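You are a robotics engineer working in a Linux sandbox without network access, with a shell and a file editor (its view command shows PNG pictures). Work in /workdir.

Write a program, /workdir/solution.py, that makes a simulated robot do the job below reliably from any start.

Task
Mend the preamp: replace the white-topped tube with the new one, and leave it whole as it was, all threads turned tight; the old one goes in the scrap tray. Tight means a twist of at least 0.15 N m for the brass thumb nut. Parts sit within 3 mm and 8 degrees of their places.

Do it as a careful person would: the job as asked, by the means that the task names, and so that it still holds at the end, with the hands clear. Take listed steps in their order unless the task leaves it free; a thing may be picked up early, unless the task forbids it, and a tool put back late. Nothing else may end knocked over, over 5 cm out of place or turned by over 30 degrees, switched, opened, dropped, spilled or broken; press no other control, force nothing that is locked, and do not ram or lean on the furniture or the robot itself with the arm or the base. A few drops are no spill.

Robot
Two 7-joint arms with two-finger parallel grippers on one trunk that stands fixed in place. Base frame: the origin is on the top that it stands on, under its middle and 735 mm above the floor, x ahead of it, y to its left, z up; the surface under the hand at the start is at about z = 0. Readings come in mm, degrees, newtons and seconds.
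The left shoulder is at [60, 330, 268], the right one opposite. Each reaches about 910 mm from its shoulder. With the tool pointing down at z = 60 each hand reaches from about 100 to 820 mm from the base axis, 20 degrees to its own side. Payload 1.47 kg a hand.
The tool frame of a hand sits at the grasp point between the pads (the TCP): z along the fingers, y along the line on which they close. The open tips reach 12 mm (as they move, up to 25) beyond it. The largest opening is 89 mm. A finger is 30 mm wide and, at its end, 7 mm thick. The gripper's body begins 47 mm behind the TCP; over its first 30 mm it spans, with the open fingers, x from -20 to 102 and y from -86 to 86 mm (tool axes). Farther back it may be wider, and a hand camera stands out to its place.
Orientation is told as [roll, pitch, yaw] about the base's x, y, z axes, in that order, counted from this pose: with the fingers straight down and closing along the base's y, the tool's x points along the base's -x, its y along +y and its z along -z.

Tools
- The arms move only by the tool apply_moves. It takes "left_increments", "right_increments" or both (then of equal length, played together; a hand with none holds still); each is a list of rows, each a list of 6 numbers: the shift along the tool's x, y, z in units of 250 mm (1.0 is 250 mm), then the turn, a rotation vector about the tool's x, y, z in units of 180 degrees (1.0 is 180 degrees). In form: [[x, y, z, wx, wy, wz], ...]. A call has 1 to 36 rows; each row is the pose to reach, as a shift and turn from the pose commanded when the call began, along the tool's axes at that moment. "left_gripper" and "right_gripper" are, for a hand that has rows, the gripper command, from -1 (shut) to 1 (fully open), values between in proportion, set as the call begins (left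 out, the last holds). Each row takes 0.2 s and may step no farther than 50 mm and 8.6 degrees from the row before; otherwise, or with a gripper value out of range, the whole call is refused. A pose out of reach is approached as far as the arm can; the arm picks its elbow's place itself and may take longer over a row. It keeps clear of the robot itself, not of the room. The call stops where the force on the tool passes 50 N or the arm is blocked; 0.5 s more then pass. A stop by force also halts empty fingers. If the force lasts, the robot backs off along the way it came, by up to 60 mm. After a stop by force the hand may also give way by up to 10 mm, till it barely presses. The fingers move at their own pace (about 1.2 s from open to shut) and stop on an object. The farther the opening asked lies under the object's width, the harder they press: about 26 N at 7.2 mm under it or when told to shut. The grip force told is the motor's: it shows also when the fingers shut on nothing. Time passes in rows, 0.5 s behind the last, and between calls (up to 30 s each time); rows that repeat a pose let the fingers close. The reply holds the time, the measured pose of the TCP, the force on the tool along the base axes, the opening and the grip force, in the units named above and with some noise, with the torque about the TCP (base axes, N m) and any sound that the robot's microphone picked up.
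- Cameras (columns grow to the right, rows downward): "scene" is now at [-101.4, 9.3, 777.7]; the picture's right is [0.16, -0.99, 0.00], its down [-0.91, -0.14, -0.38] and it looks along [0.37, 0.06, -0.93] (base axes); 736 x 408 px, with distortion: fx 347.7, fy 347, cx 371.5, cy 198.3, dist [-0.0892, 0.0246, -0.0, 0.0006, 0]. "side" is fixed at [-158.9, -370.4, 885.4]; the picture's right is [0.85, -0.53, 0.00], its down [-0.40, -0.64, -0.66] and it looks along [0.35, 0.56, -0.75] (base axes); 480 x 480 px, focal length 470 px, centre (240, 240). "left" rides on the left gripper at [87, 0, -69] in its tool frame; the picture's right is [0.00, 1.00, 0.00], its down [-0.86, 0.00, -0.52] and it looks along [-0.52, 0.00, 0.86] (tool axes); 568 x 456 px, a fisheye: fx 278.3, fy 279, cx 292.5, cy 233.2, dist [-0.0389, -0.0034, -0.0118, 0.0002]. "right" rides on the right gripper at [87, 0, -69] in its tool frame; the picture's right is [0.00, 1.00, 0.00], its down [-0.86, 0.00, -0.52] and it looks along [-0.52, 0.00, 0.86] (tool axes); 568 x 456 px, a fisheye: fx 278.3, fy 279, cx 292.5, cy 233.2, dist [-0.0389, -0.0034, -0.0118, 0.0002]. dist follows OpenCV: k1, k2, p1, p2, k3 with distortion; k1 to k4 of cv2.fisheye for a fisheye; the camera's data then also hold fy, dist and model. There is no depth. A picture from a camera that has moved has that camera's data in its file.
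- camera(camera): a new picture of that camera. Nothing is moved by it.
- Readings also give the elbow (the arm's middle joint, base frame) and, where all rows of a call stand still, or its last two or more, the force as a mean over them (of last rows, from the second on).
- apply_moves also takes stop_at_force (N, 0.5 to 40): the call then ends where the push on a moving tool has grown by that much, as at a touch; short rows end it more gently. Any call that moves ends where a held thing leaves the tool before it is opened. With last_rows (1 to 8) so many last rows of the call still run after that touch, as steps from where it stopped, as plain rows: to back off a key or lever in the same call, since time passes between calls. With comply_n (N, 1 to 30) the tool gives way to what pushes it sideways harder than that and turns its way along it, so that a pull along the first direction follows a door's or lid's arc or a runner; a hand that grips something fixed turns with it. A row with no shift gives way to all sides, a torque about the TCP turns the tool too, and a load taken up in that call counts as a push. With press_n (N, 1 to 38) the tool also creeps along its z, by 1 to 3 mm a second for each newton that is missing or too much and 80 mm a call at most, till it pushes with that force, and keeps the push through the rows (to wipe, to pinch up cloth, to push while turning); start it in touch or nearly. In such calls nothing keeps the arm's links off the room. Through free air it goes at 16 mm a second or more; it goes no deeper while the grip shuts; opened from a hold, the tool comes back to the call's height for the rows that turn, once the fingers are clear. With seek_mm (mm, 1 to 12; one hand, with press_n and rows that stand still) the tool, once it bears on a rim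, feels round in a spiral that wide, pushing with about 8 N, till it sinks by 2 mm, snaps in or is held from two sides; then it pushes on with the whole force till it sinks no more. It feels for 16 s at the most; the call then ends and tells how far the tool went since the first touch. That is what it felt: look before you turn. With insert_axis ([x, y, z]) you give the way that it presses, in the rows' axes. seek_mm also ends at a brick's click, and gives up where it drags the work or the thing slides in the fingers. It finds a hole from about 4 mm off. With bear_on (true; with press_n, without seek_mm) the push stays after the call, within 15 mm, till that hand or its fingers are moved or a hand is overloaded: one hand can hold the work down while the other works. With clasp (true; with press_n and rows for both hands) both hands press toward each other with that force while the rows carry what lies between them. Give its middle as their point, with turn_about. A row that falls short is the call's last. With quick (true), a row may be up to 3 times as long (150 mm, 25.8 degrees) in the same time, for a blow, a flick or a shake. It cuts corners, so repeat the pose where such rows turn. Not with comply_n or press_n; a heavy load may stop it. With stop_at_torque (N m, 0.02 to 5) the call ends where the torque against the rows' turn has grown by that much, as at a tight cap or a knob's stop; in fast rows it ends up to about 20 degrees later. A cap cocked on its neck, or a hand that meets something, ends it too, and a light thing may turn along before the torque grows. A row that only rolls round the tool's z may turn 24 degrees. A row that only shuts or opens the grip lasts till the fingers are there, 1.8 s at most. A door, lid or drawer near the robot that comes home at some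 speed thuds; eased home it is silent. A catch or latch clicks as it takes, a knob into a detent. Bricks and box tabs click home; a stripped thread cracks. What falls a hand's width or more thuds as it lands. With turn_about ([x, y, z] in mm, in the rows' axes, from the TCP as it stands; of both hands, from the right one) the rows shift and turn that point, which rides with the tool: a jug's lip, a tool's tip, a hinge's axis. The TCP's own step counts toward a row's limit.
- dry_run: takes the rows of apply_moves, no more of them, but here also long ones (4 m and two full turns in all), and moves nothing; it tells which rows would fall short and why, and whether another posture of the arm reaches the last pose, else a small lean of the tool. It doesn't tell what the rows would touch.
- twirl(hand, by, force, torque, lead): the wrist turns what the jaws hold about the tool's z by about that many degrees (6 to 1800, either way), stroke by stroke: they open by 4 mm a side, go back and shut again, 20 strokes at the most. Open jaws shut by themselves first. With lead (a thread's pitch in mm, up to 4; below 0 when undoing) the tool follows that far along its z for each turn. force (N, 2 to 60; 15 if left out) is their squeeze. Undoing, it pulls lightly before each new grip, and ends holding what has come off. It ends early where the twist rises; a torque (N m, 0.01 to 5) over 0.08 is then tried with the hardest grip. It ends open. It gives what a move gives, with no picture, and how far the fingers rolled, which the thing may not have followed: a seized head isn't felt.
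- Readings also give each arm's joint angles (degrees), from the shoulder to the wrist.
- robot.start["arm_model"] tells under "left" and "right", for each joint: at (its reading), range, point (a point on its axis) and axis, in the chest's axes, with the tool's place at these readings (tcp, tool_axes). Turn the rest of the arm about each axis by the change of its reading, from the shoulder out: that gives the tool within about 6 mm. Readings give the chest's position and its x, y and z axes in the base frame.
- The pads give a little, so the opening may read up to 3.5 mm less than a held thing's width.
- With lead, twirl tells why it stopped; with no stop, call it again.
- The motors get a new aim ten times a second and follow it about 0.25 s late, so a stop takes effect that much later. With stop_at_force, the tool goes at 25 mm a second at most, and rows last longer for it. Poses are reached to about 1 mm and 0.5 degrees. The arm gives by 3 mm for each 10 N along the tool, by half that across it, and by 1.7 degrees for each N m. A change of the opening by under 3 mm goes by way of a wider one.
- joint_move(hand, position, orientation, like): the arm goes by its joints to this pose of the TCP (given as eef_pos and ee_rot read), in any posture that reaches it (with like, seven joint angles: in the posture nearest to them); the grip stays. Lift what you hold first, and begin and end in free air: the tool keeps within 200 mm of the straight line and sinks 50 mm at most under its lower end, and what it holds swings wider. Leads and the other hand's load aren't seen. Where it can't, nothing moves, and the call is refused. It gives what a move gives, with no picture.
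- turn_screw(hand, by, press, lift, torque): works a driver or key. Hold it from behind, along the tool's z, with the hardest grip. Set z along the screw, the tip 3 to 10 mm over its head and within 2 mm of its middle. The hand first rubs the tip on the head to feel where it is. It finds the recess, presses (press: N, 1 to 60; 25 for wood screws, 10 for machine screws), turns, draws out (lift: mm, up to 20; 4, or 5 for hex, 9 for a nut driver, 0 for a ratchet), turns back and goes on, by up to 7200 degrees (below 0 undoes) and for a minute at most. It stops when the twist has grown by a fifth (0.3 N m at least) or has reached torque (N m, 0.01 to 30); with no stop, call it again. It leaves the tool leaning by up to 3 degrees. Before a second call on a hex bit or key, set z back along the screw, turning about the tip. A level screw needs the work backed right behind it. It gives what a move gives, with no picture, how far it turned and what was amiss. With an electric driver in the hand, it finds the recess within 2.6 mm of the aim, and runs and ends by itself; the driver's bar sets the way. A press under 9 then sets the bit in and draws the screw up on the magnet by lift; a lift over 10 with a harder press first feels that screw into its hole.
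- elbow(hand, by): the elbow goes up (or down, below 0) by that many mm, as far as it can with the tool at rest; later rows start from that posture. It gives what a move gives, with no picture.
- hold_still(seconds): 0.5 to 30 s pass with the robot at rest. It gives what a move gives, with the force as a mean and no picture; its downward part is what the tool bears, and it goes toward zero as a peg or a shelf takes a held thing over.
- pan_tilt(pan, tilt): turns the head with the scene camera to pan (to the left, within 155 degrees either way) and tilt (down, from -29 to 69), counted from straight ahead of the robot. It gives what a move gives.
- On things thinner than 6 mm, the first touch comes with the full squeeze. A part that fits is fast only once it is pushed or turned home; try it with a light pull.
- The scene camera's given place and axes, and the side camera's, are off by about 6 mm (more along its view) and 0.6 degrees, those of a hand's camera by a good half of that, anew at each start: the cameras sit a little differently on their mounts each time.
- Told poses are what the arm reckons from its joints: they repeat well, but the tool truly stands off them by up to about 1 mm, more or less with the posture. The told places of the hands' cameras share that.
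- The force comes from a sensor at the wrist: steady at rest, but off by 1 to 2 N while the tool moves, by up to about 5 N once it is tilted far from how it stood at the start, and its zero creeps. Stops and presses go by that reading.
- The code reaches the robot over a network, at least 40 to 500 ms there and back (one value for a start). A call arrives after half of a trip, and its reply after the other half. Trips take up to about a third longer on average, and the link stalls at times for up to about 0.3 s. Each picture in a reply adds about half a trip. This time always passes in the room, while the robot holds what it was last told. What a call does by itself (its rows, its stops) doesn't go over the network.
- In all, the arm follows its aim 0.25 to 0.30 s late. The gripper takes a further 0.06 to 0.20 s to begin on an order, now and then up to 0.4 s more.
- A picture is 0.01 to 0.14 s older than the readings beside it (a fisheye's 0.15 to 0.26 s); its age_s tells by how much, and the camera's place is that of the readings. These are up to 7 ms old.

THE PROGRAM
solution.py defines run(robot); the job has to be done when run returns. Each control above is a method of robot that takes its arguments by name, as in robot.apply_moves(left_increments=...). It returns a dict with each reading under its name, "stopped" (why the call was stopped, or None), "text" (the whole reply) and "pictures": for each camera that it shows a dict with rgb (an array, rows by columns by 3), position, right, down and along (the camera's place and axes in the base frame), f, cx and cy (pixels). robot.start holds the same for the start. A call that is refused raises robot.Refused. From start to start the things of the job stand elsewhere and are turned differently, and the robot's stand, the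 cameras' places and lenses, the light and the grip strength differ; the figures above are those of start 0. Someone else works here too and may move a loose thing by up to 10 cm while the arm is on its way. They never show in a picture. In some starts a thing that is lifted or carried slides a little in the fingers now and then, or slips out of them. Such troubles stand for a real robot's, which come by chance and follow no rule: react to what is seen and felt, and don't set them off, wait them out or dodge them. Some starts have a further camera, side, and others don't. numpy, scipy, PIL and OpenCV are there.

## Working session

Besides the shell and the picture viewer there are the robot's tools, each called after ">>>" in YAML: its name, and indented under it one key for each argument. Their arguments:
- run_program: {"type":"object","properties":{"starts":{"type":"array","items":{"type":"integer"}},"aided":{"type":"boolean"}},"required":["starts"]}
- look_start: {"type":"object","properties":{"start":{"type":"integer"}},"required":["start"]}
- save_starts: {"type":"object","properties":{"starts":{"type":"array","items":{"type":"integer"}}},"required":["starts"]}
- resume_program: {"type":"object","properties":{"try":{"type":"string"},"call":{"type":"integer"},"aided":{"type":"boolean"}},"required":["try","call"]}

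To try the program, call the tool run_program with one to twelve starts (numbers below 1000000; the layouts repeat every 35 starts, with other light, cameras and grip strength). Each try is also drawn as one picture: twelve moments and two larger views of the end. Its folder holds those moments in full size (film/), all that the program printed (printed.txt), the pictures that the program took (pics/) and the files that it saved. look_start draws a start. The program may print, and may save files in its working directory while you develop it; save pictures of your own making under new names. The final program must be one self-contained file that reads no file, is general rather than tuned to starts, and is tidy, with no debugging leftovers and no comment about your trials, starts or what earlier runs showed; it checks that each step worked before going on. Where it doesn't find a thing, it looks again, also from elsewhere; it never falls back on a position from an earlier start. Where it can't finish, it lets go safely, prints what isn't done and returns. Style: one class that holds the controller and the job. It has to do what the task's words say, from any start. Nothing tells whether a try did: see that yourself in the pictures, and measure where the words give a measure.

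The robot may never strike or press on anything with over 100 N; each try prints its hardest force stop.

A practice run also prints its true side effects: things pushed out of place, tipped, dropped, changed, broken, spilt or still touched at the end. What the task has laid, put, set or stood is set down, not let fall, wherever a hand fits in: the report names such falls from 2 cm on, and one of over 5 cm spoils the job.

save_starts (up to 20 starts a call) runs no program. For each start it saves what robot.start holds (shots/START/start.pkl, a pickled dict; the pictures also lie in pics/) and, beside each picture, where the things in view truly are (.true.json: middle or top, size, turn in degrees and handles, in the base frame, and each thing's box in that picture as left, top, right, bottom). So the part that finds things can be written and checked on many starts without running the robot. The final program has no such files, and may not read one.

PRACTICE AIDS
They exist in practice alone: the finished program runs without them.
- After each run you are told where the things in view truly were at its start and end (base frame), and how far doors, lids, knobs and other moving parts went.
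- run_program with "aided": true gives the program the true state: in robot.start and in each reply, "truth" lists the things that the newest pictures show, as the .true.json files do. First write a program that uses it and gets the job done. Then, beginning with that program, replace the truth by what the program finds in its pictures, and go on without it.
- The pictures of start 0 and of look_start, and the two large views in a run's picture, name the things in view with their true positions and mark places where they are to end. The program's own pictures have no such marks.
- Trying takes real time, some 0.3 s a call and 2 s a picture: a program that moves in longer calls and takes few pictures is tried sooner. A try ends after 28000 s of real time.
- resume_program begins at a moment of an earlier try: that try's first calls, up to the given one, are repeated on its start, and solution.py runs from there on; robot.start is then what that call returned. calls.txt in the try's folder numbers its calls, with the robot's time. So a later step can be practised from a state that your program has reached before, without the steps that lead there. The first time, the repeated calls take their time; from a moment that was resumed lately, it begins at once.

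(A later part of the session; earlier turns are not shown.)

```bash
cd /workdir; cat src/c_job.py | head -420
```

```text
# ---------------------------------------------------------------------------------- the job

class PreampRepair:
    """Drives one arm at a time, keeps track of where things are, and does the job.

    A step that finds something amiss raises RuntimeError. It is then begun again, from a new look.
    """

    def __init__(self, robot):
        self.robot, self.readings = robot, dict(robot.start)
        self.models = {hand: Record(chest=np.array(robot.start["chest position"], float),
                                    **{key: np.array(value, float) for key, value in told.items()})
                       for hand, told in robot.start["arm_model"].items()}
        self.mounts = {hand: np.zeros(6) for hand in HANDS}
        self.hand = self.aim = self.held = None
        self.preamp = self.board = self.socket = None
        # What is on the preamp, with its v; which tube is the old one is settled on sight.
        self.fitted = {"cage": 0, "old tube": -SOCKET_V, "other tube": SOCKET_V} | NUTS
        self.loose = {}  # the solids of things that lie about
        self.last_seen, self.sounds = {}, set()
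        self.first_looks = [self.view(*item) for item in robot.start["pictures"].items()]

    def run(self):
        steps = [("find the preamp and the tray", self.survey),
                 ("stand the new tube ready", self.ready_tube),
                 ("take off the left nut", partial(self.remove_nut, "left nut")),
                 ("take off the right nut", partial(self.remove_nut, "right nut")),
                 ("take off the cage", self.remove_cage),
                 ("lay the nuts ready", self.gather_nuts),
                 ("put the old tube in the tray", self.scrap_tube),
                 ("fit the new tube", self.fit_tube),
                 ("put the cage back", self.fit_cage),
                 ("tighten the right nut", partial(self.fit_nut, "right nut")),
                 ("tighten the left nut", partial(self.fit_nut, "left nut")),
                 ("try both nuts again", self.try_nuts),
                 ("move the hands clear", self.withdraw)]
        for done, (words, step) in enumerate(steps):
            if not any(self.attempt(words, step) or self.recover() for _ in range(7)):
                self.attempt("move the hands clear", self.withdraw)
                print("Not done:", "; ".join(words for words, _ in steps[done:-1] or steps[-1:]))
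                return
        print("The preamp is mended.")

    def attempt(self, words, step):
        try:
            step()
        except (RuntimeError, self.robot.Refused) as trouble:
            print(f"Trying to {words}: {trouble}")
            return False
        return True

    def recover(self):
        """Leaves the hand empty and in free air."""
        for way in (self.set_aside, self.set_aside, lambda: self.put(raised(self.aim, -self.aim.position[2]))):
            if self.held:
                self.attempt(f"set the {self.held.name} down", way)
        for _ in range(3 if self.hand else 0):
            self.attempt("let go", self.release)
            if self.attempt("draw back", self.withdraw):
                break

    # ------------------------------------------------------------------------------ moving

    def call(self, control, **arguments):
        reply = getattr(self.robot, control)(**arguments)
        self.readings.update(reply)
        self.sounds.update(re.findall(r"\w+", reply.get("heard") or ""))
        return reply

    def reading(self, name, hand=None):
        return np.array(self.readings[f"{hand or self.hand}_{name}"], float)

    def measured(self, hand=None):
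        turn = Rotation.from_euler("xyz", self.reading("ee_rot", hand), degrees=True).as_matrix()
        return pose(self.reading("eef_pos", hand), turn @ downward(0),
                    float(self.reading("grip_width", hand)))

    def increments(self, rows):
        return {f"{self.hand}_increments": (np.array(rows) / ROW_UNITS).tolist()}

    def rows_to(self, path):
        """Rows of mm and degrees through these poses; the turn may grow beyond half a circle."""
        rows = [np.zeros(6)]
        for goal in path:
            turn = turn_between(self.aim.tool, goal.tool)
            turn = min(turn, turn - 360 * unit(turn), key=lambda way: np.linalg.norm(way - rows[-1][3:]))
            rows.append(np.r_[(goal.position - self.aim.position) @ self.aim.tool, turn])
        return rows[1:]

    def play(self, rows, **options):
        """Plays rows of mm and degrees, and tells whether something stopped them."""
        reply = self.call("apply_moves", **self.increments(rows), **options)
        if reply["stopped"] or "press_n" in options:
            self.aim = self.measured()
        else:
            self.aim = pose(self.aim.position + self.aim.tool @ rows[-1][:3],
                            self.aim.tool @ turned(rows[-1][3:], 1))
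        if self.held and self.reading("grip_width") < self.held.width - 5:
            name, self.held = self.held.name, None
            self.last_seen[name] = np.r_[self.aim.position[:2], self.floor(self.aim.position) + 15]
            self.grip(15)
            raise RuntimeError(f"the {name} slipped out")
        return bool(reply["stopped"])

    def follow(self, *path, pace=45, **options):
        """Goes through poses in straight steps, and tells whether something stopped the hand."""
        steps = []
        for a, b in zip((self.aim,) + path, path):
            count = int(max(np.linalg.norm(b.position - a.position) / pace,
                            np.linalg.norm(turn_between(a.tool, b.tool)) / 7.5)) + 1
            steps += [between(a, b, (i + 1) / count) for i in range(count)]
        return any(self.play(self.rows_to(steps[i:i + 22]), **options) for i in range(0, len(steps), 22))

    def move(self, *path, **options):
        """A move through free air, which has to arrive."""
        for way in (path, path[-1:]):
            if self.follow(*way, way[-1], **options):
                raise RuntimeError(f"the hand was stopped ({self.readings['stopped']})")
            now = self.measured()
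            if (np.linalg.norm(now.position - self.aim.position) < 3
                    and np.linalg.norm(turn_between(now.tool, self.aim.tool)) < 2):
                self.aim = between(self.aim, now, 0.5)
                return
            self.aim = now
        raise RuntimeError("the arm fell short")

    def grip(self, opening):
        self.play(np.zeros((1, 6)), **{f"{self.hand}_gripper": 2 * opening / WIDE_OPEN - 1})

    def shut_on(self, name):
        self.grip(0)
        least, most = WIDTHS[name.split()[-1]]
        if not least < self.reading("grip_width") < most:
            raise RuntimeError(f"the fingers missed the {name}")

    def twist(self, angle, lead=0, pace=23, **options):
        """Rolls the hand, clockwise from above, and sinks it by lead for each full turn."""
        shares = np.linspace(0, 1, int(abs(angle) / pace) + 2)[1:, None]
        return self.play(shares * [0, 0, lead * angle / 360, 0, 0, angle], **options)

    def swing_to(self, hand, angles):
        goal = arm_at(self.models[hand], angles)
        turn = Rotation.from_matrix(goal.tool @ downward(0)).as_euler("xyz", degrees=True)
        self.call("joint_move", hand=hand, position=goal.position.tolist(), orientation=turn.tolist(),
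                  like=list(angles))
        if np.linalg.norm(self.measured(hand).position - goal.position) > 30:
            raise RuntimeError(f"the {hand} arm didn't get out of the way")

    def use(self, hand):
        """Makes this hand the working one, with the other one parked."""
        if hand != self.hand:
            if self.hand:
                self.withdraw()
            self.hand, other = None, HANDS[1 - HANDS.index(hand)]
            self.swing_to(other, PARKED[other])
            self.swing_to(hand, READY[hand])
            self.hand, self.aim = hand, self.measured(hand)

    def withdraw(self):
        """Takes the working arm back to its ready posture, high over the things."""
        if not self.go_over([arm_at(self.models[self.hand], READY[self.hand])], 0):
            self.follow(raised(self.aim, max(330 - self.aim.position[2], 0)))
        self.swing_to(self.hand, READY[self.hand])
        self.aim = self.measured()

    def solids(self, *without, back=140):
        """What stands on the table, as boxes with rounded corners."""
        preamp, board = self.preamp, self.board
        things = {name: post(self.on_preamp(v, 0), 3, (CHASSIS, STUD_TOP))
                  for name, v in (("left stud", STUD_V), ("right stud", -STUD_V))} | self.loose
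        # Leaflet and shirts may begin right behind the mat, but not where a part is seen to lie.
        back = max([back] + [(self.last_seen[name] - np.r_[board[:2], 0]) @ heading(board[2]) + 45
                            for name in self.last_seen if name != "tray"])
        for name, v in self.fitted.items():
            point = self.on_preamp(v, 0)
            things[name] = (block(preamp, *CAGE, (CHASSIS, CAGE_TOP)) if name == "cage" else
                            post(point, 13, (CAGE_TOP, CAGE_TOP + NUT_HEIGHT)) if "nut" in name else
                            post(point, 15, (CHASSIS, CHASSIS + TUBE_LENGTH)))
        return ([solid for name, solid in things.items() if name not in without]
                + [block(preamp, *BODY, (MAT, CHASSIS)), block(preamp, *KNOBS, (MAT, 34)),
                   block(preamp, *TRANSFORMER, (CHASSIS, PARTS_TOP))]
                + [post(can, 12, (CHASSIS, PARTS_TOP)) for can in placed(preamp, CAPACITORS)]
                + [post(self.on_preamp(v, 0), 4, (CHASSIS, CAGE_TOP - 2)) for v in (STUD_V, -STUD_V)]
                + [post(ring, 20, (MAT, 24)) for ring in placed(board, RING_STANDS)]
                + [block(board, (back + 40 * k, 500), (-550, 550) if k < 2 else (-330, 260), (0, 55 + 55 * k))
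                   for k in range(5)]
                + [post(model.point[0], 63, (0, 330)) for model in self.models.values()]
                + [block((0, 0, 0), (-55, 75), (-45, 45), (0, 130), 30), post((-25, 0), 40, (0, 700))])

    def on_preamp(self, v, z):
        return placed(self.preamp, [[0, v, z]])[0]

    def workable(self, goals, without=(), height=HOVER, load=None, hand=None):
        """Those poses that the hand can sink to from a height, the cheapest and roomiest first."""
        solids, model = self.solids(*without), self.models[hand or self.hand]
        mat = block(self.board, *BOARD, (0, MAT))
        queue = sorted((goal.cost, k, False, goal) for k, goal in enumerate(goals))
        while queue:
            cost, k, has_room, goal = heappop(queue)
            if has_room:
                arms = (posture(model, raised(goal, lift)) for lift in {0, height})
                if all(arm.fits and arm_room(arm, solids) > 0 for arm in arms):
                    yield pose(goal.position, goal.tool, goal.opening, cost)
                continue
            room = 12 if hand_room(goal, [mat]) > 0 else 0
            for lift in sorted({0, height / 2, height}):
                if room > 0:
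                    room = min(room, hand_room(raised(goal, lift), solids, load))
            if room > 0:
                heappush(queue, (cost + 12 - room, k, True, goal))

    def route(self, goal):
        """A clear way to a pose, over the things if need be; None if there is none."""
        model, solids, load = self.models[self.hand], self.solids(), self.held and self.held.points
        opening = max(float(self.reading("grip_width")), 0 if self.held else goal.opening)

        def room(at):
            return min(hand_room(pose(at.position, at.tool, opening), solids, load), arm_room(at, solids))

        best, best_room = None, 2
        for height in (0, 140, 180, 220, 260, 300):
            ends = [raised(end, max(height - end.position[2], 0)) for end in (self.aim, goal)]
            a, b = (posture(model, end) for end in ends)
            count = int(max(np.abs(b.angles - a.angles).max() / 7,
                            np.linalg.norm(b.position - a.position) / 35))
            path = [arm_at(model, angles) for angles in np.linspace(a.angles, b.angles, count + 2)]
            way = path[:height > 0] + path[1:-1] + ends[1:] + [goal][:height > 0]
            least = min(map(room, path)) if b.fits else 0
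            if least > np.clip(min(room(a), room(b)) - 1, 0, 15):
                return way
            if least > best_room:
                best, best_room = way, least
        return best

    def go_over(self, goals, height=HOVER):
        """Takes the hand to a height over the first of these poses that it can get to, if any."""
        if abs(self.reading("joint angles")[2]) > 45:
            self.call("elbow", hand=self.hand, by=200)
        for goal in islice(goals, 10):
            path = self.route(raised(goal, height))
            if path:
                sketch = path[:-2:len(path) // 30 + 1] + path[-2:] + [goal]
                verdict = self.robot.dry_run(**self.increments(self.rows_to(sketch)))["text"]
                if "fall short" not in verdict:
                    if not self.held and abs(self.reading("grip_width") - goal.opening) > 3:
                        self.grip(goal.opening)
                    self.move(*path)
                    return goal
        return None

    def approach(self, goals, height=HOVER):
        """Like go_over, but by way of the ready posture if need be, and it has to arrive."""
        goals, again = tee(goals)
        if goal := self.go_over(goals, height) or self.withdraw() or self.go_over(again, height):
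            return goal
        raise RuntimeError("there is no clear way for the arm")

    def touch_down(self, goal, beyond=12):
        """Lowers the hand till it meets something, and tells how far over the goal that is."""
        if not self.follow(raised(goal, 7), pace=5, stop_at_force=5):
            self.follow(raised(goal, -beyond), pace=2, stop_at_force=4)
        return self.measured().position[2] - goal.position[2]

    def feel_into(self, goal, force, rim):
        """Lowers what the hand holds onto its seat, and tells how far it stays over it.

        Where it comes to stand on a rim, higher than that, the hand feels for the way in.
        """
        height = self.touch_down(goal, 3)
        if height < 30:
            if not self.play(np.zeros((10, 6)), press_n=force, **({"seek_mm": 4} if height > rim else {})):
                self.play(np.zeros((10, 6)), press_n=1.5)
        return self.measured().position[2] - goal.position[2]

    def comes_loose(self, force):
        """Tries what the fingers hold with a light pull."""
        start = self.aim
        if not self.follow(raised(start, 6), pace=1, stop_at_force=force):
            return True
        self.follow(start)
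        return False

    def sink_to(self, goal):
        self.follow(goal, pace=5, stop_at_force=8)
        if self.measured().position[2] > goal.position[2] + 3:
            raise RuntimeError("the open fingers met something")

    def lift(self, load):
        """Lifts the thing that the fingers have shut on."""
        self.held, load.width, start = load, float(self.reading("grip_width")), self.aim
        self.loose.pop(load.name, None)
        self.fitted.pop(load.name, None)
        self.move(raised(start, 16), pace=4)
        self.move(raised(start, HOVER), pace=20)

    def release(self):
        opening = float(self.reading("grip_width"))
        if self.held or self.reading("grasp_force") > 5 and opening > 5:
            self.held = None
            self.grip(min(max(opening, 15) + 12, WIDE_OPEN))
        self.move(raised(self.aim, np.clip(260 - self.aim.position[2], 0, HOVER)), pace=20)

    # ------------------------------------------------------------------------------ seeing

    def view(self, camera, picture):
        view = make_view(picture)
        if camera in HANDS:
            hand = self.measured(camera)
            view.tool = hand.tool
            remount(view, self.mounts[camera])
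            blank_hand(view, hand)
        coarse = view.tones[::4, ::4]
        view.cast, view.level = np.nanmedian(tint(coarse)), np.nanpercentile(lightness(coarse), 60)
        return view

    def look(self, camera=None):
        camera = camera or self.hand
        if camera in HANDS:
            self.play(np.zeros((1, 6)))  # A picture is a little older than the readings.
        return self.view(camera, self.robot.camera(camera=camera)["pictures"][camera])

    def inspect(self, point, apart=90, stances=CLOSE_UP, without=()):
        """Pictures of a point from several sides, at least so many degrees apart."""
        solids, goals = self.solids(*without), []
        for cost, (back, height) in enumerate(stances):
            for side in range(0, 360, 15):
                goal = pose(point + heading(side) * back + UP * height, downward(side - 180), cost=4 * cost)
                if (np.linalg.norm((goal.position - self.models[self.hand].point[0])[:2]) > 200
                        and not hidden(solids, goal.position + goal.tool @ HAND_CAMERA, point)):
                    goals.append(goal)
        for gap in (apart, apart / 2):
            left, chosen = goals, []
            while goal := next(self.workable(left, height=0), None):
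                chosen.append(goal)
                left = [other for other in left if np.linalg.norm(turn_between(goal.tool, other.tool)) > gap - 1]
            if len(chosen) > 1:
                break
        chosen.sort(key=lambda goal: posture(self.models[self.hand], goal).angles[6],
                    reverse=bool(self.reading("joint angles")[6] > 0))
        return [self.look() for goal in chosen if self.go_over([goal], 0)]

    def overview(self, apart=90):
        if views := self.inspect(self.on_preamp(0, STUD_TOP + 3), apart, FROM_ABOVE):
            return views
        raise RuntimeError("there is no place to look from")

    def calibrate(self, views):
        """Finds the preamp's place and the camera's seat on the hand that fit all views of the nuts."""
        tops, sightings = [[0, v, CAGE_TOP + NUT_HEIGHT] for v in (-STUD_V, STUD_V)], []
        for view in views:
            for k, guess in enumerate(placed(self.preamp, tops)):
                top, score = fit_nut([view], guess, (15, 15, 0))
                if score > 0.35:
                    sightings.append((view, k, project(view, top)))
        if min(sum(k == nut for _, k, _ in sightings) for nut in (0, 1)) < 2:
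            self.first_looks += views
            raise RuntimeError("the nuts don't show")

        def misfit(x):
            for view in views:
                remount(view, x[:6])
            nuts = placed(x[6:], tops)
            return np.concatenate([(project(view, nuts[k]) - pixel) / 0.7 for view, k, pixel in sightings]
                                  + [x[:3] / 3, x[3:6] / 0.3])

        def slopes(x):
            return np.stack([(misfit(x + step) - misfit(x - step)) / 0.1 for step in np.eye(9) * 0.05], 1)

        best = least_squares(misfit, np.r_[self.mounts[self.hand], self.preamp], slopes, loss="soft_l1").x
        if np.median(np.abs(misfit(best))) > 2:
            raise RuntimeError("the views of the nuts don't agree")
        self.mounts[self.hand], self.preamp = best[:6], best[6:]

    def check_preamp(self, views):
        """Follows the preamp, should it have been pushed."""
        solids = [solid for solid in self.solids() if solid.top > CHASSIS + 1]
        caged = "cage" in self.fitted

        def score(places, gap):
            return preamp_score(views, places, gap, caged, solids)

        place, value = fit_place(score, self.preamp, (8, 8, 3))
        if value < 0.25:
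            place, value = fit_place(score, self.preamp, (110, 110, 30))
        if value < 0.25:
            raise RuntimeError("the preamp doesn't show")
        self.preamp = place

    def floor(self, points):
        """The height of what a loose thing would rest on at these points."""
        floors = [block(self.board, *BOARD, (0, MAT)), block(self.preamp, *BODY, (0, CHASSIS)),
                  block(self.preamp, *TRANSFORMER, (0, PARTS_TOP))]
        if "cage" in self.fitted:
            floors.append(block(self.preamp, *CAGE, (0, CAGE_TOP)))
        heights = [solid.top * (beside(solid, points) < 0) for solid in floors]
        for name, solid in self.loose.items():
            if name in ("cage", "tray"):
                heights.append((solid.top if name == "cage" else TRAY_FLOOR) * (beside(solid, points) < 0))
        return np.max(heights, 0)

    def spot(self, name, views, around, reach):
        """The named loose thing, if the views show it within reach of a point; else None."""
        self.loose.pop(name, None)
        solids = self.solids(name, "tray", "left stud", "right stud", back=190)
        if not views:
            found = None
        elif name == "tray":
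            found = spot_tray(views, around, reach)
        elif name == "cage":
            found = spot_cage(views, around, reach, self.preamp[2], self.floor)
        elif "nut" in name:
            found = spot_nut(views, around, reach, self.floor, solids)
        else:
            found = spot_tube(views, around, reach, self.floor, solids)
        if found:
            self.loose[name], self.last_seen[name] = found.solid, found.centre
        return found

    def find(self, name, apart=120):
        """Looks at a loose thing from near by: where it was last, else wherever it shows from above."""
```

```bash
cd /workdir; sed -n 420,849p src/c_job.py
```

```text
        """Looks at a loose thing from near by: where it was last, else wherever it shows from above."""
        for _ in range(4):
            point = self.last_seen.get(name)
            if point is not None:
                self.use(self.hand_for(name, point))
                views = [] if name == "cage" else self.inspect(point, apart, without=[name])
                if len(views) < 2:
                    views += self.inspect(np.r_[point[:2], CAGE_TOP - 10 if name == "cage" else STUD_TOP],
                                          apart, FROM_ABOVE)
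                found = self.spot(name, views, point, 25)
                if not found or found.score < 0.3:
                    found = self.spot(name, views, point, 140)
                if found and np.linalg.norm((found.centre - point)[:2]) < 35:
                    found.views = views
                    return found
                if found:
                    continue
            for hand in HANDS:
                self.use(hand)
                if self.spot(name, self.overview(), self.board, 520):
                    break
            else:
                break
        raise RuntimeError(f"the {name} isn't to be seen")

    def hand_for(self, name, point):
        far = np.linalg.norm((point - self.models["right"].point[0])[:2]) > 620
        return "left" if far and "tube" in name else "right"

    # ------------------------------------------------------------------------------ carrying

    def spots_for(self, name, lying=False):
        """Points where a thing may be put down, each with its cost."""
        if name == "old tube" and "tray" in self.loose:
            tray = self.loose["tray"]
            return [(tray.middle + tray.axes @ (u, 0, TRAY_FLOOR - tray.middle[2]), abs(u) / 2)
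                    for u in (0, -15, 15, -30, 30)]
        own, rate = (LYING_SPOT, 0.1) if lying else (WAITING[name], 1)
        others = (grid(np.arange(-20, 81, 20), [-215, -198]) if name == "cage" else
                  grid(np.arange(-10, 71, 20), [-200, -170, -300]) if lying else
                  grid(np.arange(40, 101, 15), np.arange(-220, -129, 15)))
        spots = np.vstack([own, others.reshape(-1, 2)])
        points = placed(self.board, np.c_[spots, MAT * (spots[:, 1] > BOARD[1][0])])
        return sorted(zip(points, rate * np.linalg.norm(spots - own, axis=1)), key=lambda spot: spot[1])

    def drops(self, load, hand=None, choice=None):
        """Workable poses that put a load down the way up that it is to rest."""
        cage, scrap = load.name == "cage", load.name == "old tube"
        opening = 75 if cage else 42
        points, fingers = load.points @ load.resting.T, np.vstack(hand_shape(opening)[0]) @ load.resting.T
        foot = np.r_[(points.min(0) + points.max(0))[:2] / 2, min(points[:, 2].min(), fingers[:, 2].min() - 2.5)]
        turns = [0] if cage else np.arange(-180, 180, 15)
        rate = 0.25 if load.lying and not scrap else 0.01
        goals = [pose(spot - turned(UP, turn) @ foot, turned(UP, turn) @ load.resting, opening,
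                      cost + rate * abs(turn))
                 for spot, cost in self.spots_for(load.name, load.lying)[:choice] for turn in turns]
        return self.workable(goals, [load.name, "tray" * scrap], load=load.points, hand=hand)

    def set_aside(self):
        """Puts what the hand holds where it is to wait."""
        self.put(self.approach(self.drops(self.held)))

    def put(self, goal, leeway=np.inf):
        """Lowers what the hand holds till it bears, at most leeway over the goal, and lets go of it."""
        name = self.held.name
        if self.touch_down(goal) > leeway:
            raise RuntimeError(f"the {name} met something on its way down")
        points = self.aim.position + self.held.points @ self.aim.tool.T
        self.last_seen[name] = (points.min(0) + points.max(0)) / 2
        self.loose[name] = block((0, 0, 0), *np.c_[points.min(0), points.max(0)], 12 * (name != "cage"))
        self.release()

    def take_tube(self, tube, grasp, load):
        """Sees that a tube is still under the hand, and lifts it."""
        _, score = fit_tube([self.look()], tube, (2, 2, 0), self.solids(load.name, "tray", back=190))
        if score < 0.12:
            raise RuntimeError(f"the {load.name} isn't where it was")
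        self.sink_to(grasp)
        self.shut_on(load.name)
        self.lift(load)

    def carrying_plans(self, name, tube, hand):
        """Ways for a hand to move a tube, as (cost, grasp, load), the best first.

        A tube stands on its thin spigot, so it is stood up only if its lean is known exactly.
        """
        plans, kinds = [], tube_grasps(tube)
        for lying in {0: [False], FLAT_TILT: [False, True]}.get(tube.tilt, [True]):
            for grasps in kinds:
                if tube_load(name, tube, grasps[0], lying).resting[2, 2] > -0.45:
                    continue
                for grasp in islice(self.workable(grasps, [name], hand=hand), 1 if tube.tilt else 3):
                    load = tube_load(name, tube, grasp, lying)
                    if drop := next(self.drops(load, hand, 4), None):
                        plans.append((grasp.cost + drop.cost + 40 * (lying and name == "new tube"), grasp, load))
        return sorted(plans, key=lambda plan: plan[0])

    def fetch_tube(self, name, tube):
        """Lifts a tube in a grasp with which it can be put where it is to go."""
        plans = {hand: self.carrying_plans(name, tube, hand) for hand in HANDS}
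        for hand in sorted(filter(plans.get, HANDS), key=lambda hand: plans[hand][0][0] - 10 * (hand == self.hand)):
            self.use(hand)
            for _, grasp, load in plans[hand][:40]:
                if self.go_over([grasp]):
                    return self.take_tube(tube, grasp, load)
        raise RuntimeError(f"the fingers found no room round the {name}")

    # ------------------------------------------------------------------------------ the steps

    def survey(self):
        self.preamp, score = caged_preamp(self.first_looks)
        self.board = self.preamp
        if score < 0.4:
            for hand in HANDS:
                self.use(hand)
                self.first_looks += [self.look(), self.look("scene")]
            raise RuntimeError("the preamp doesn't show")
        views = []
        for hand in ("left", "right"):
            self.use(hand)
            overview = self.overview()
            self.calibrate(overview)
            views += overview
        solids = self.solids()
        self.board, _ = fit_place(lambda places, gap: outline_score(
            views, places, BOARD, MAT, greyness, gap, solids), self.preamp, (8, 8, 2))
        self.spot("tray", views, self.board, 700)
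        self.spot("new tube", views, self.board, 520)
        if "tray" not in self.loose:
            self.find("tray")

    def ready_tube(self):
        """Gets the new tube to stand on the free end of the mat, and returns it."""
        name = "new tube"
        for _ in range(6):
            tube = self.find(name, 90)
            gaps = [np.linalg.norm((spot - tube.centre)[:2]) for spot, _ in self.spots_for(name)]
            if tube.tilt == 0 and (gaps[0] < 25 if "cage" in self.fitted else min(gaps) < 15):
                return tube
            self.fetch_tube(name, tube)
            self.set_aside()
        raise RuntimeError("the new tube won't stay standing")

    def sight_nut_on_stud(self, name, turn):
        """A nut's top as seen from both ends of a stroke, and the yaw at which the stroke begins.

        A stroke is half a turn, on the side that keeps the hand's camera off the left arm.
        """
        self.use("right")
        guess = self.on_preamp(NUTS[name], CAGE_TOP + NUT_HEIGHT + 3)
        middle = bearing(guess - self.models["right"].point[0]) - 230
        views = []
        for yaw in (middle - turn / 2, middle + turn / 2):
            self.approach([pose(guess + UP * 55, downward(yaw), 45)], 0)
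            views.append(self.look())
        top, score = fit_nut(views, guess, (12, 12, 6))
        if score < 0.35:
            self.check_preamp(self.overview())
            raise RuntimeError(f"the {name} isn't on its stud")
        return top, middle + turn / 2

    def grip_nut_on_stud(self, name, turn):
        """Shuts the hand on a nut for a stroke, and tells the height of the nut's top."""
        top, yaw = self.sight_nut_on_stud(name, turn)
        grasp = pose(top + UP * (NUT_HOLD - NUT_HEIGHT + 0.5), downward(yaw))
        self.move(raised(grasp, 30))
        self.sink_to(grasp)
        self.shut_on(name)
        return top[2]

    def regrip(self, name, angle):
        self.grip(34)
        self.twist(angle)
        self.shut_on(name)

    def remove_nut(self, name):
        if name not in self.fitted:
            return self.stow_nut(name)
        top = self.grip_nut_on_stud(name, -180)
        for stroke in range(4 * THREAD_TURNS):
            self.twist(-180, PITCH)
            if (stroke + 1) / 2 * PITCH + top - CAGE_TOP - NUT_HEIGHT > THREAD_TURNS * PITCH:
                if self.comes_loose(5):
                    grasp = self.measured()
                    centre = grasp.position - UP * (NUT_HOLD - NUT_HEIGHT / 2)
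                    self.lift(carried(name, nut_shape(centre, UP), grasp))
                    return self.set_aside()
            self.regrip(name, 180)
        raise RuntimeError(f"the {name} doesn't come off")

    def stow_nut(self, name):
        """Moves a stray nut to where it is to wait; one that the cage is in the way of is left for later."""
        nut = self.find(name, 90)
        if self.fetch_nut(name, nut):
            self.set_aside()
        elif "cage" in self.fitted and nut.centre[2] > CAGE_TOP:
            raise RuntimeError(f"the fingers found no room round the {name}")

    def gather_nuts(self):
        for name in NUTS:
            spot, _ = self.spots_for(name)[0]
            if np.linalg.norm((spot - self.last_seen[name])[:2]) > 12:
                self.stow_nut(name)

    def open_again(self):
        """Takes the cage off once more, for a nut that has fallen where the hand has no room."""
        for name in NUTS.keys() & self.fitted.keys():
            self.remove_nut(name)
        self.remove_cage()
        self.gather_nuts()
        self.fit_cage()

    def take_nut(self, name):
        """Lifts a loose nut upright and by its middle, moving it as often as that takes."""
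        for _ in range(6):
            nut = self.find(name, 90)
            if not self.fetch_nut(name, nut):
                self.open_again()
                raise RuntimeError(f"the fingers found no room round the {name}")
            if nut.tilt == 0 and np.linalg.norm(self.held.points.mean(0)[:2]) < 3:
                return
            self.set_aside()
        raise RuntimeError(f"the {name} won't lie the right way up")

    def nut_plans(self, name, nut):
        """Ways to move a nut, as (grasp, roll, how far the grasp is beside it), the best first."""
        choices = ([(lean, roll, 0) for lean, roll in NUT_ROLLS[int((nut.tilt + 35) // 90)]]
                   + [(0, 0, aside) for aside in (0, 6, -6, 11, -11, 14, -14, 17, -17)])
        for lean, roll, aside in choices:
            for grasp in islice(self.workable(nut_grasps(nut, lean, roll, aside), [name]), 6):
                if any(self.drops(nut_load(name, nut, grasp, roll))):
                    yield grasp, roll, aside

    def fetch_nut(self, name, nut):
        """Lifts a nut, and tells whether the hand had room for that.

        In a tight spot the fingers go down beside the nut and slide in as far as they can.
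        """
        for grasp, roll, aside in self.nut_plans(name, nut):
            if self.go_over([grasp]):
                views = [self.look()]
                centre, score = climb(lambda centres: nut_score(
                    views, centres, np.tile(nut.axis, (len(centres), 1)), 1.5), nut.centre, (2, 2, 0))
                if score < 0.2:
                    raise RuntimeError(f"the {name} isn't where it was")
                self.sink_to(shifted(grasp, (centre - nut.centre) / 2))
                if aside:
                    self.follow(shifted(self.aim, -aside * grasp.tool[:, 0]), pace=1, stop_at_force=3)
                self.shut_on(name)
                self.lift(nut_load(name, nut, self.aim, roll))
                return True
        return False

    def take_cage(self, place, top):
        grasp = self.approach([pose((*place[:2], top - CAGE_HEIGHT + CAGE_HOLD), downward(place[2] - 90), 78)])
        if top < CAGE_TOP:
            middle, score = fit_cage_top(self.look(), (*place[:2], top), place[2], (8, 24, 0))
            if score < 0.5 or np.linalg.norm(middle[:2] - place[:2]) > 6:
                raise RuntimeError("the cage isn't where it was")
        self.sink_to(grasp)
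        self.shut_on("cage")
        self.lift(carried("cage", placed(place, shell(*CAGE, (top - CAGE_HEIGHT, top), spacing=14)), grasp))
        self.move(raised(grasp, CAGE_HEIGHT + 35), pace=20)

    def take_loose_cage(self):
        cage = self.find("cage")
        self.take_cage(cage.place, cage.centre[2])

    def remove_cage(self):
        if "cage" in self.fitted:
            self.check_preamp(self.overview(120))
            self.take_cage(self.preamp, CAGE_TOP)
        elif "cage" not in self.loose:
            self.take_loose_cage()
        if self.held:
            self.set_aside()

    def fitted_tube(self, v):
        return Record(centre=self.on_preamp(v, CHASSIS + 1 + TUBE_LENGTH / 2), axis=UP, tilt=0)

    def inspect_open_preamp(self):
        views = self.overview()
        self.check_preamp(views)
        return views

    def scrap_tube(self):
        name = "old tube"
        if name in self.fitted:
            views = self.inspect_open_preamp()
            white = {v: whiteness(views, self.fitted_tube(v)) for v in (-SOCKET_V, SOCKET_V)}
            if not np.ptp(list(white.values())) > 0.15:
                raise RuntimeError("neither tube's top is plainly white")
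            self.socket = max(white, key=white.get)
            self.fitted.update({name: self.socket, "other tube": -self.socket})
            tube = self.fitted_tube(self.socket)
        else:
            tube = self.find(name, 90)
            if beside(self.find("tray").solid, tube.centre) < -5:
                return
        self.fetch_tube(name, tube)
        for _ in range(3):
            expected = self.last_seen["tray"]
            goal = self.approach(self.drops(self.held))
            tray = self.spot("tray", [self.look()], expected, 160)
            if tray is None:
                self.set_aside()
                raise RuntimeError("the tray isn't where it was")
            if np.linalg.norm(tray.centre - expected) < 8:
                break
        del self.loose["tray"]  # Should the tube meet the rim, it is to wait on the mat.
        self.put(goal, TRAY_RIM - TRAY_FLOOR - 4)
        self.loose["tray"], point = tray.solid, self.last_seen[name]
        tube = self.spot(name, self.inspect(point, 120, without=[name, "tray"]), point, 110)
        if tube and beside(tray.solid, tube.centre) > -5:
            raise RuntimeError("the old tube is beside the tray")

    def fit_tube(self):
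        if "new tube" not in self.fitted:
            self.insert_tube()
        for _ in range(4):
            views, tube = self.inspect_open_preamp(), self.fitted_tube(self.socket)
            solids = self.solids("new tube")
            tube.centre, score = fit_tube(views, tube, (2, 2, 0), solids)
            mark = mark_bearing(views, tube, solids)
            if score < 0.1 or mark is None:
                raise RuntimeError("the new tube doesn't show in its socket")
            askew = wrapped(mark - self.preamp[2] - 180)
            if abs(askew) < 4:
                return
            self.sink_to(self.approach(
                [pose(self.on_preamp(self.socket, CHASSIS + 1 + TUBE_HOLD), downward(self.preamp[2] + askew - 90), 42)]))
            self.shut_on("new tube")
            self.twist(askew, pace=3, stop_at_torque=0.15)
            self.release()
        raise RuntimeError("the new tube sits askew")

    def insert_tube(self):
        name = "new tube"
        tube = self.ready_tube()
        solids = self.solids(name)
        mark = mark_bearing(tube.views, tube, solids)
        if mark is None:
            mark = mark_bearing(self.inspect(tube.centre, 45, without=[name]), tube, solids)
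        if mark is None:
            raise RuntimeError("the new tube's red mark doesn't show")
        hold = tube.centre + UP * (TUBE_HOLD - TUBE_LENGTH / 2)
        grasp = self.approach(self.workable(
            [pose(hold, downward(mark - 180 + turn), 45, cost) for turn, cost in FITTING_TURNS], [name]))
        self.take_tube(tube, grasp, tube_load(name, tube, grasp))
        seat = self.on_preamp(self.socket, CHASSIS + 1 + TUBE_HOLD)
        goal = pose(seat, turned(UP, self.preamp[2] + 180 - mark) @ grasp.tool, 27)
        self.approach([goal], 100)
        self.sounds.clear()
        for rim_height in (8, 2):
            if "snap" not in self.sounds:
                self.feel_into(goal, 22, rim_height)
        if not ("snap" in self.sounds or self.measured().position[2] < seat[2] + 2) or self.comes_loose(3):
            raise RuntimeError("the new tube's pins don't go in")
        self.fitted[name] = self.socket
        self.release()

    def fit_cage(self):
        if "cage" not in self.fitted:
            self.take_loose_cage()
            goal = pose(self.on_preamp(0, CHASSIS + CAGE_HOLD), downward(self.preamp[2] - 90))
            self.approach([goal], CAGE_HEIGHT + 35)
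            view, gripped = self.look(), self.measured().position + UP * (CAGE_HEIGHT - CAGE_HOLD)
            middle, score = fit_cage_top(view, gripped - UP * 10, self.preamp[2], (3, 10, 14))
            if score > 0.42:  # It may have slid in the fingers.
                goal = shifted(goal, gripped - middle)
                self.move(raised(goal, CAGE_HEIGHT + 35))
            if self.feel_into(goal, 8, 10) < 10:  # Lifted a little, it hangs square again.
                goal = pose(np.r_[self.aim.position[:2], goal.position[2]], goal.tool)
                self.follow(pose(self.aim.position + UP * 6, goal.tool), pace=2)
            if self.feel_into(goal, 8, 30) > 10:
                self.move(raised(goal, CAGE_HEIGHT + 35), pace=10)
                raise RuntimeError("the cage doesn't go over the tubes and its studs")
            self.fitted["cage"] = 0
            self.release()
        self.check_preamp(self.overview(120))

    def set_nut_on_stud(self, name):
        if "cage" not in self.fitted:
            self.open_again()
        self.take_nut(name)
        seat = self.on_preamp(NUTS[name], CAGE_TOP + THREAD_TURNS * PITCH + NUT_HOLD)
        goal = self.approach([pose(seat, downward(self.preamp[2] - 180))], 40)
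        if self.feel_into(goal, 5, 3) > 3:
            raise RuntimeError(f"the {name} doesn't go over its stud")
        self.fitted[name] = NUTS[name]
        self.release()

    def fit_nut(self, name):
        if name not in self.fitted:
            self.set_nut_on_stud(name)
        self.grip_nut_on_stud(name, 180)
        start, snug = self.aim, False
        for _ in range(5 * THREAD_TURNS):
            if snug and self.turn_tight():
                break
            snug = not snug and self.twist(180, PITCH, 15, stop_at_torque=0.12)
            self.regrip(name, 45 - (turn_between(start.tool, self.aim.tool)[2] + 45) % 360)
        else:
            raise RuntimeError(f"the {name} doesn't get tight")
        self.release()
        top, _ = self.sight_nut_on_stud(name, -180)
        if top[2] > CAGE_TOP + NUT_HEIGHT + 2.5:
            self.remove_nut(name)
            raise RuntimeError(f"the {name} got tight before it was down")

    def turn_tight(self):
        """Turns a snug nut on with the hardest grip, and tells whether it held against the twist."""
        reply = self.call("twirl", hand=self.hand, by=90, torque=TIGHT, lead=PITCH)
        self.aim = self.measured()
        return "torque asked for" in (reply["stopped"] or "")

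    def try_nuts(self):
        """Sees to it that each nut is still tight once the other one has drawn the cage down."""
        for name in NUTS:
            if name in self.fitted:
                self.grip_nut_on_stud(name, 180)
                tight = self.turn_tight()
                self.release()
                if tight:
                    continue
            self.fit_nut(name)


def run(robot):
    PreampRepair(robot).run()
```

```bash
cd /workdir; cat src/debug.py; cat build.py; cat lg.sh lq.sh; cat t18.py; cat off.py; cat exp2.py; grep '^##\|^!!' runs/039_start31/log.txt; echo; grep '^##\|^!!' runs/039_start54/log.txt
```

```text
import pickle,time,os
np.set_printoptions(precision=1,suppress=True,linewidth=220)
LOG=open('log.txt','w',buffering=1)
def log(*a): print(*a,file=LOG)
class Spy:
    def __init__(s,r): s.r=r;s.start=r.start;s.Refused=r.Refused;s.n=0;s.job=None;s.truth=None
    def __getattr__(s,name):
        def f(**kw):
            s.n+=1
            if s.n>1300: raise SystemExit('dev guard: calls')
            try: rep=getattr(s.r,name)(**kw)
            except s.Refused as e: log(s.n,name,'REFUSED',e);raise
            h=kw.get('hand') or s.job.hand
            if rep.get('truth'): s.truth=rep['truth']
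            if name=='dry_run':
                if 'fall short' in rep['text']: log(s.n,'dry',rep['text'][:230])
            elif name=='camera':
                j=s.job;p=dict(rep['pictures'][kw['camera']]);p['state']={k:v for k,v in j.readings.items() if k not in('pictures','text','arm_model','truth')};p['truth']=rep.get('truth');p['job']=state(j)
                pickle.dump(p,open(f'v{s.n:04d}.pkl','wb'));log(s.n,'PIC',kw['camera'])
            else:
                o={k.split('_',1)[-1] if 'gripper' in k else k:(round(v,2) if np.isscalar(v) and not isinstance(v,str) else len(v)) for k,v in kw.items() if k not in('position','orientation','hand','like')}
                n=o.pop(h+'_increments','J');snd=[l for l in rep['text'].split('\n') if 'heard' in l]
                if name=='twirl': log('   twirl:',[l for l in rep['text'].split('\n') if 'rolled' in l or 'stopped' in l])
                log(s.n,f"t{rep['time']:.0f}",h[0],n,o or '',np.array(rep[h+'_eef_pos']),np.array(rep[h+'_ee_rot']).round(),'F',np.array(rep[h+'_force']),'Mz',rep[h+'_moment'][2],'w',rep[h+'_grip_width'],'q',np.round(rep[h+'_joint angles']).astype(int),('STOP '+rep['stopped'][:110]) if rep['stopped'] else '',*snd)
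                if rep.get('truth') and 140<rep[h+'_eef_pos'][2]<160 and 20<rep[h+'_grip_width']<37: log('      nuts',[(int(t['centre'][1]),int(t['yaw'])) for t in rep['truth'] if 'nut' in t['name'] and t['centre'][2]>120])
                if rep[h+'_elbow'][2]<330: log('      LOW elbow',rep[h+'_elbow'])
            return rep
        return f
KEYS=('mounts','hand','aim','held','preamp','board','socket','fitted','loose','last_seen')
def state(j): return {k:getattr(j,k) for k in KEYS}
def brief(x):
    if isinstance(x,Record): return '{'+' '.join(f'{k}={np.round(v,2).tolist()}' for k,v in vars(x).items() if k in('centre','axis','score','place','tilt'))+'}'
    if isinstance(x,tuple): return ' '.join(map(brief,x))
    return str(x if x is None else np.round(x,2).tolist())
def traced(name):
    f=globals()[name]
    def g(*a,**k):
        traced.depth+=1
        try: r=f(*a,**k)
        finally: traced.depth-=1
        if traced.depth==0: log('   =',name,brief(r))
        return r
    globals()[name]=g
traced.depth=0
for _n in('fit_cage_top','climb','fit_nut','fit_tube','fit_place','spot_tube','spot_nut','spot_cage','spot_tray','whiteness','mark_bearing','caged_preamp'): traced(_n)
def run(robot):
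    spy=Spy(robot);skip=[]
    if RESUME:
        saved=pickle.load(open(RESUME,'rb'));spy.start={**saved['start'],**robot.start,'pictures':{}};spy.n=saved['n'];skip=saved['done']
    job=spy.job=PreampRepair(spy)
    if RESUME: vars(job).update(saved['job'])
    done=list(skip);fails=[];attempt=job.attempt
    def logged(words,step):
        if words in skip: return True
        log('##',words,'after call',spy.n,time.strftime('%H:%M:%S'),'preamp',job.preamp)
        pickle.dump(dict(job=state(job),n=spy.n,done=done,start={k:v for k,v in spy.start.items() if k!='pictures'}),open(f's{spy.n:04d}.pkl','wb'))
        def told():
            try: step()
            except RuntimeError as e:
                log('!!',e);fails.append(words)
                if len(fails)>6 or fails.count(words)>3: raise SystemExit('dev guard')
                raise
        ok=attempt(words,told)
        if ok and words not in('draw back','let go') and not words.endswith(' down'): done.append(words)
        if spy.truth: log('   truth',[(t['name'][:9],*t.get('centre',t.get('top')),t.get('yaw'),t.get('tilt')) for t in spy.truth if 'shirt' not in t['name'] and 'leaf' not in t['name']].__repr__().replace('.0','').replace("'",''))
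        return ok
    job.attempt=logged
    job.run()
import sys
parts=[open(f'/workdir/src/{n}.py').read().rstrip('\n')+'\n' for n in('a_head','a_robot','b_see','c_job')]
code='\n\n'.join(parts)
open('/workdir/job.py','w').write(code)
if len(sys.argv)>1 and sys.argv[1]=='clean': open('/workdir/solution.py','w').write(code)
elif len(sys.argv)>1: open('/workdir/solution.py','w').write(code+'\n\nRESUME=%r\n'%(sys.argv[2] if len(sys.argv)>2 else None)+open('/workdir/src/debug.py').read())
#!/bin/bash
# lg.sh RUN FROM TO : compact log lines between call numbers
awk -v a=$2 -v b=$3 '{if($1~/^[0-9]+$/)n=$1} n>=a&&n<=b' runs/$1/log.txt | grep -v ' PIC \|   truth' | sed 's/\[ */[/g; s/  */ /g; s/\. / /g; s/\.\]/]/g' | sed 's/ q \[.*\] \(STOP\|heard\|$\)/ \1/' | cut -c1-${4:-170}
#!/bin/bash
# lq.sh RUN FROM TO : pose and joints only
awk -v a=$2 -v b=$3 '{if($1~/^[0-9]+$/)n=$1} n>=a&&n<=b' runs/$1/log.txt | grep -v ' PIC \|   truth' | grep -v '^[0-9]* t[0-9]* [rl] 1 ' | sed 's/\[ */[/g; s/  */ /g; s/\. / /g; s/\.\]/]/g; s/ F \[.*\] Mz.* q / q/; s/ t[0-9]* / /; s/\.[0-9]//g' | cut -c1-${4:-120}
from off import *
j,v=vload('036_start0',vlist('036_start0',570,585)[-1])
V=[load(j,f'runs/036_start0/v{n:04d}.pkl') for n in vlist('036_start0',570,585)]
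name='left nut'
nut=j.spot(name,V,j.last_seen[name],25);print(nut.centre,nut.axis,nut.tilt)
choices = ([(lean, roll, 0) for lean, roll in NUT_ROLLS[int((nut.tilt + 35) // 90)]]+ [(0, 0, aside) for aside in (0, 6, -6, 11, -11, 14, -14, 17, -17)])
S=j.solids(name)
print([(round(bearing(-g.tool[:,0])),r,a) for g,r,a in j.nut_plans(name,nut)]);j.fitted={"other tube":26,"old tube":-26};j.loose["cage"]=block((174,-49,0),*CAGE,(9,93));print([(round(bearing(-g.tool[:,0])),r,a) for g,r,a in j.nut_plans(name,nut)])
for lean,roll,aside in []:
    G=nut_grasps(nut,lean,roll,aside)
    W=list(j.workable(G,[name]))
    print(lean,roll,aside,[(round(bearing(-g.tool[:,0])),g.opening,round(min(hand_room(raised(g,h),S) for h in (0,35,70)),1),posture(j.models['right'],g).fits) for g in G],len(W),[any(j.drops(nut_load(name,nut,g,roll))) for g in W])
"offline helpers on top of job.py"
import pickle,glob,json,time,numpy as np,cv2
from job import *
np.set_printoptions(precision=2,suppress=True,linewidth=200)
class Fake:
    class Refused(Exception): pass
    def __init__(s,start): s.start=start
def fresh(s): return PreampRepair(Fake(pickle.load(open(f'/workdir/shots/{s%35}/start.pkl','rb'))))
def load(j,f,hand='right'):
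    p=pickle.load(open(f,'rb'));j.readings.update(p['state']);v=j.view(hand,p);v.rgb=p['rgb'];v.truth=p.get('truth');v.hand=j.measured(hand) if hand in HANDS else None;return v
def truth(s):
    T={}
    for f in glob.glob(f'/workdir/shots/{s%35}/pics/*.true.json'):
        for t in json.load(open(f))['things']: T[(t['name'],str(t.get('centre',t.get('top'))))]=t
    return list(T.values())
def get(T,name): return [t for t in T if t['name']==name]
S12=[0,1,2,6,10,11,13,18,19,22,24,34]
def surveyed(s):
    j=fresh(s);j.preamp,_=caged_preamp(j.first_looks);j.hand='right'
    V=[load(j,f'/workdir/runs/014_start{s}/R{k}.pkl') for k in range(5)];j.board=j.preamp;j.calibrate(V);j.board=j.preamp
    return j,V
def crop(v,P,lines=(),size=60,k=4,gain=1):
    u,w=project(v,np.array(P,float));M=np.array([[k,0,size*k/2-k*u],[0,k,size*k/2-k*w]],float)
    im=cv2.warpAffine(np.clip(v.rgb[:,:,::-1]*float(gain),0,255).astype(np.uint8),M,(int(size*k),int(size*k)),flags=cv2.INTER_CUBIC)
    for L in lines:
        for q in project(v,np.array(L,float).reshape(-1,3))@M[:,:2].T+M[:,2]:
            if np.isfinite(q).all() and abs(q).max()<1e4: cv2.circle(im,(int(round(q[0])),int(round(q[1]))),1,(0,255,0),-1)
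    return im
def sheet(ims,cols,f='/workdir/v/m.png'):
    ims=list(ims)+[ims[0]*0]*(-len(ims)%cols)
    cv2.imwrite(f,np.vstack([np.hstack(ims[i:i+cols]) for i in range(0,len(ims),cols)]))

def vload(run,n,j=None):
    f=f'/workdir/runs/{run}/v{n:04d}.pkl'
    if j is None:
        j=PreampRepair(Fake({**pickle.load(open('/workdir/shots/0/start.pkl','rb')),'pictures':{}}));vars(j).update(pickle.load(open(f,'rb'))['job'])
    return j,load(j,f,j.hand)
def vlist(run,a,b): return [n for n in sorted(int(f[-8:-4]) for f in glob.glob(f'/workdir/runs/{run}/v*.pkl')) if a<=n<=b]
import sys
code=open('/workdir/job.py').read()+'\nRESUME=None\n'+open('/workdir/src/debug.py').read()+'''
def resumed(robot,f):
    spy=Spy(robot);saved=pickle.load(open(f,'rb'));spy.start={**saved['start'],**robot.start,'pictures':{}};spy.n=saved['n']
    j=spy.job=PreampRepair(spy);vars(j).update(saved['job']);j.aim=j.measured();return j
def true(j,name='nut'): return [(t['centre'],t.get('yaw'),t.get('tilt')) for t in j.robot.truth if name in t['name']]
'''+sys.stdin.read()
open('/workdir/solution.py','w').write(code)
## find the preamp and the tray after call 0 02:37:08 preamp None
## stand the new tube ready after call 42 02:39:32 preamp [244.5 200.   -0.2]
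## take off the left nut after call 100 02:41:26 preamp [244.5 200.   -0.2]
!! the left nut slipped out
## let go after call 166 02:43:13 preamp [244.5 200.   -0.2]
## draw back after call 167 02:43:13 preamp [244.5 200.   -0.2]
## take off the left nut after call 171 02:43:16 preamp [244.5 200.   -0.2]
## take off the right nut after call 205 02:43:52 preamp [244.5 200.   -0.2]
## take off the cage after call 277 02:45:51 preamp [244.5 200.   -0.2]
## lay the nuts ready after call 300 02:46:19 preamp [243.9 200.3  -0.1]
## put the old tube in the tray after call 315 02:46:39 preamp [243.9 200.3  -0.1]
## fit the new tube after call 362 02:47:51 preamp [244.1 200.1   0.1]
## put the cage back after call 442 02:49:46 preamp [244.1 200.4  -0.1]
## tighten the right nut after call 486 02:50:57 preamp [243.5 201.   -0.4]
## tighten the left nut after call 597 02:54:15 preamp [243.5 201.   -0.4]
!! the cage slipped out
## let go after call 699 02:56:49 preamp [243.4 200.9  -0.1]
## draw back after call 700 02:56:50 preamp [243.4 200.9  -0.1]
## tighten the left nut after call 704 02:56:56 preamp [243.4 200.9  -0.1]
!! the cage slipped out
## let go after call 819 03:00:03 preamp [243.5 201.1  -0.1]
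## draw back after call 821 03:00:04 preamp [243.5 201.1  -0.1]
## tighten the left nut after call 825 03:00:07 preamp [243.5 201.1  -0.1]
!! the fingers found no room round the left nut
## let go after call 1000 03:04:09 preamp [243.3 201.7  -0.5]
## draw back after call 1001 03:04:10 preamp [243.3 201.7  -0.5]
## tighten the left nut after call 1005 03:04:13 preamp [243.3 201.7  -0.5]
!! the fingers found no room round the left nut

## find the preamp and the tray after call 0 02:37:09 preamp None
## stand the new tube ready after call 41 02:39:28 preamp [244.7 199.7   0. ]
## take off the left nut after call 99 02:41:20 preamp [244.7 199.7   0. ]
## take off the right nut after call 173 02:43:31 preamp [244.7 199.7   0. ]
## take off the cage after call 246 02:45:29 preamp [244.7 199.7   0. ]
## lay the nuts ready after call 269 02:45:55 preamp [243.2 199.    0.5]
## put the old tube in the tray after call 269 02:45:55 preamp [243.2 199.    0.5]
## fit the new tube after call 318 02:47:04 preamp [243.2 199.3   0.1]
## put the cage back after call 400 02:49:08 preamp [243.3 199.2   0.1]
## tighten the right nut after call 444 02:50:24 preamp [242.8 198.9   0.3]
!! the right nut slipped out
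## let go after call 471 02:50:53 preamp [242.8 198.9   0.3]
## draw back after call 472 02:50:54 preamp [242.8 198.9   0.3]
## tighten the right nut after call 476 02:50:58 preamp [242.8 198.9   0.3]
## tighten the left nut after call 585 02:54:07 preamp [242.8 198.9   0.3]
!! the left nut slipped out
## let go after call 612 02:54:42 preamp [242.8 198.9   0.3]
## draw back after call 614 02:54:43 preamp [242.8 198.9   0.3]
## tighten the left nut after call 618 02:54:46 preamp [242.8 198.9   0.3]
!! the fingers found no room round the left nut
## let go after call 799 02:59:23 preamp [242.6 198.8   0.3]
## draw back after call 800 02:59:24 preamp [242.6 198.8   0.3]
## tighten the left nut after call 804 02:59:28 preamp [242.6 198.8   0.3]
!! the fingers found no room round the left nut
## let go after call 898 03:01:46 preamp [242.5 199.4   0.3]
## draw back after call 899 03:01:47 preamp [242.5 199.4   0.3]
## tighten the left nut after call 902 03:01:49 preamp [242.5 199.4   0.3]
!! the fingers found no room round the left nut
```

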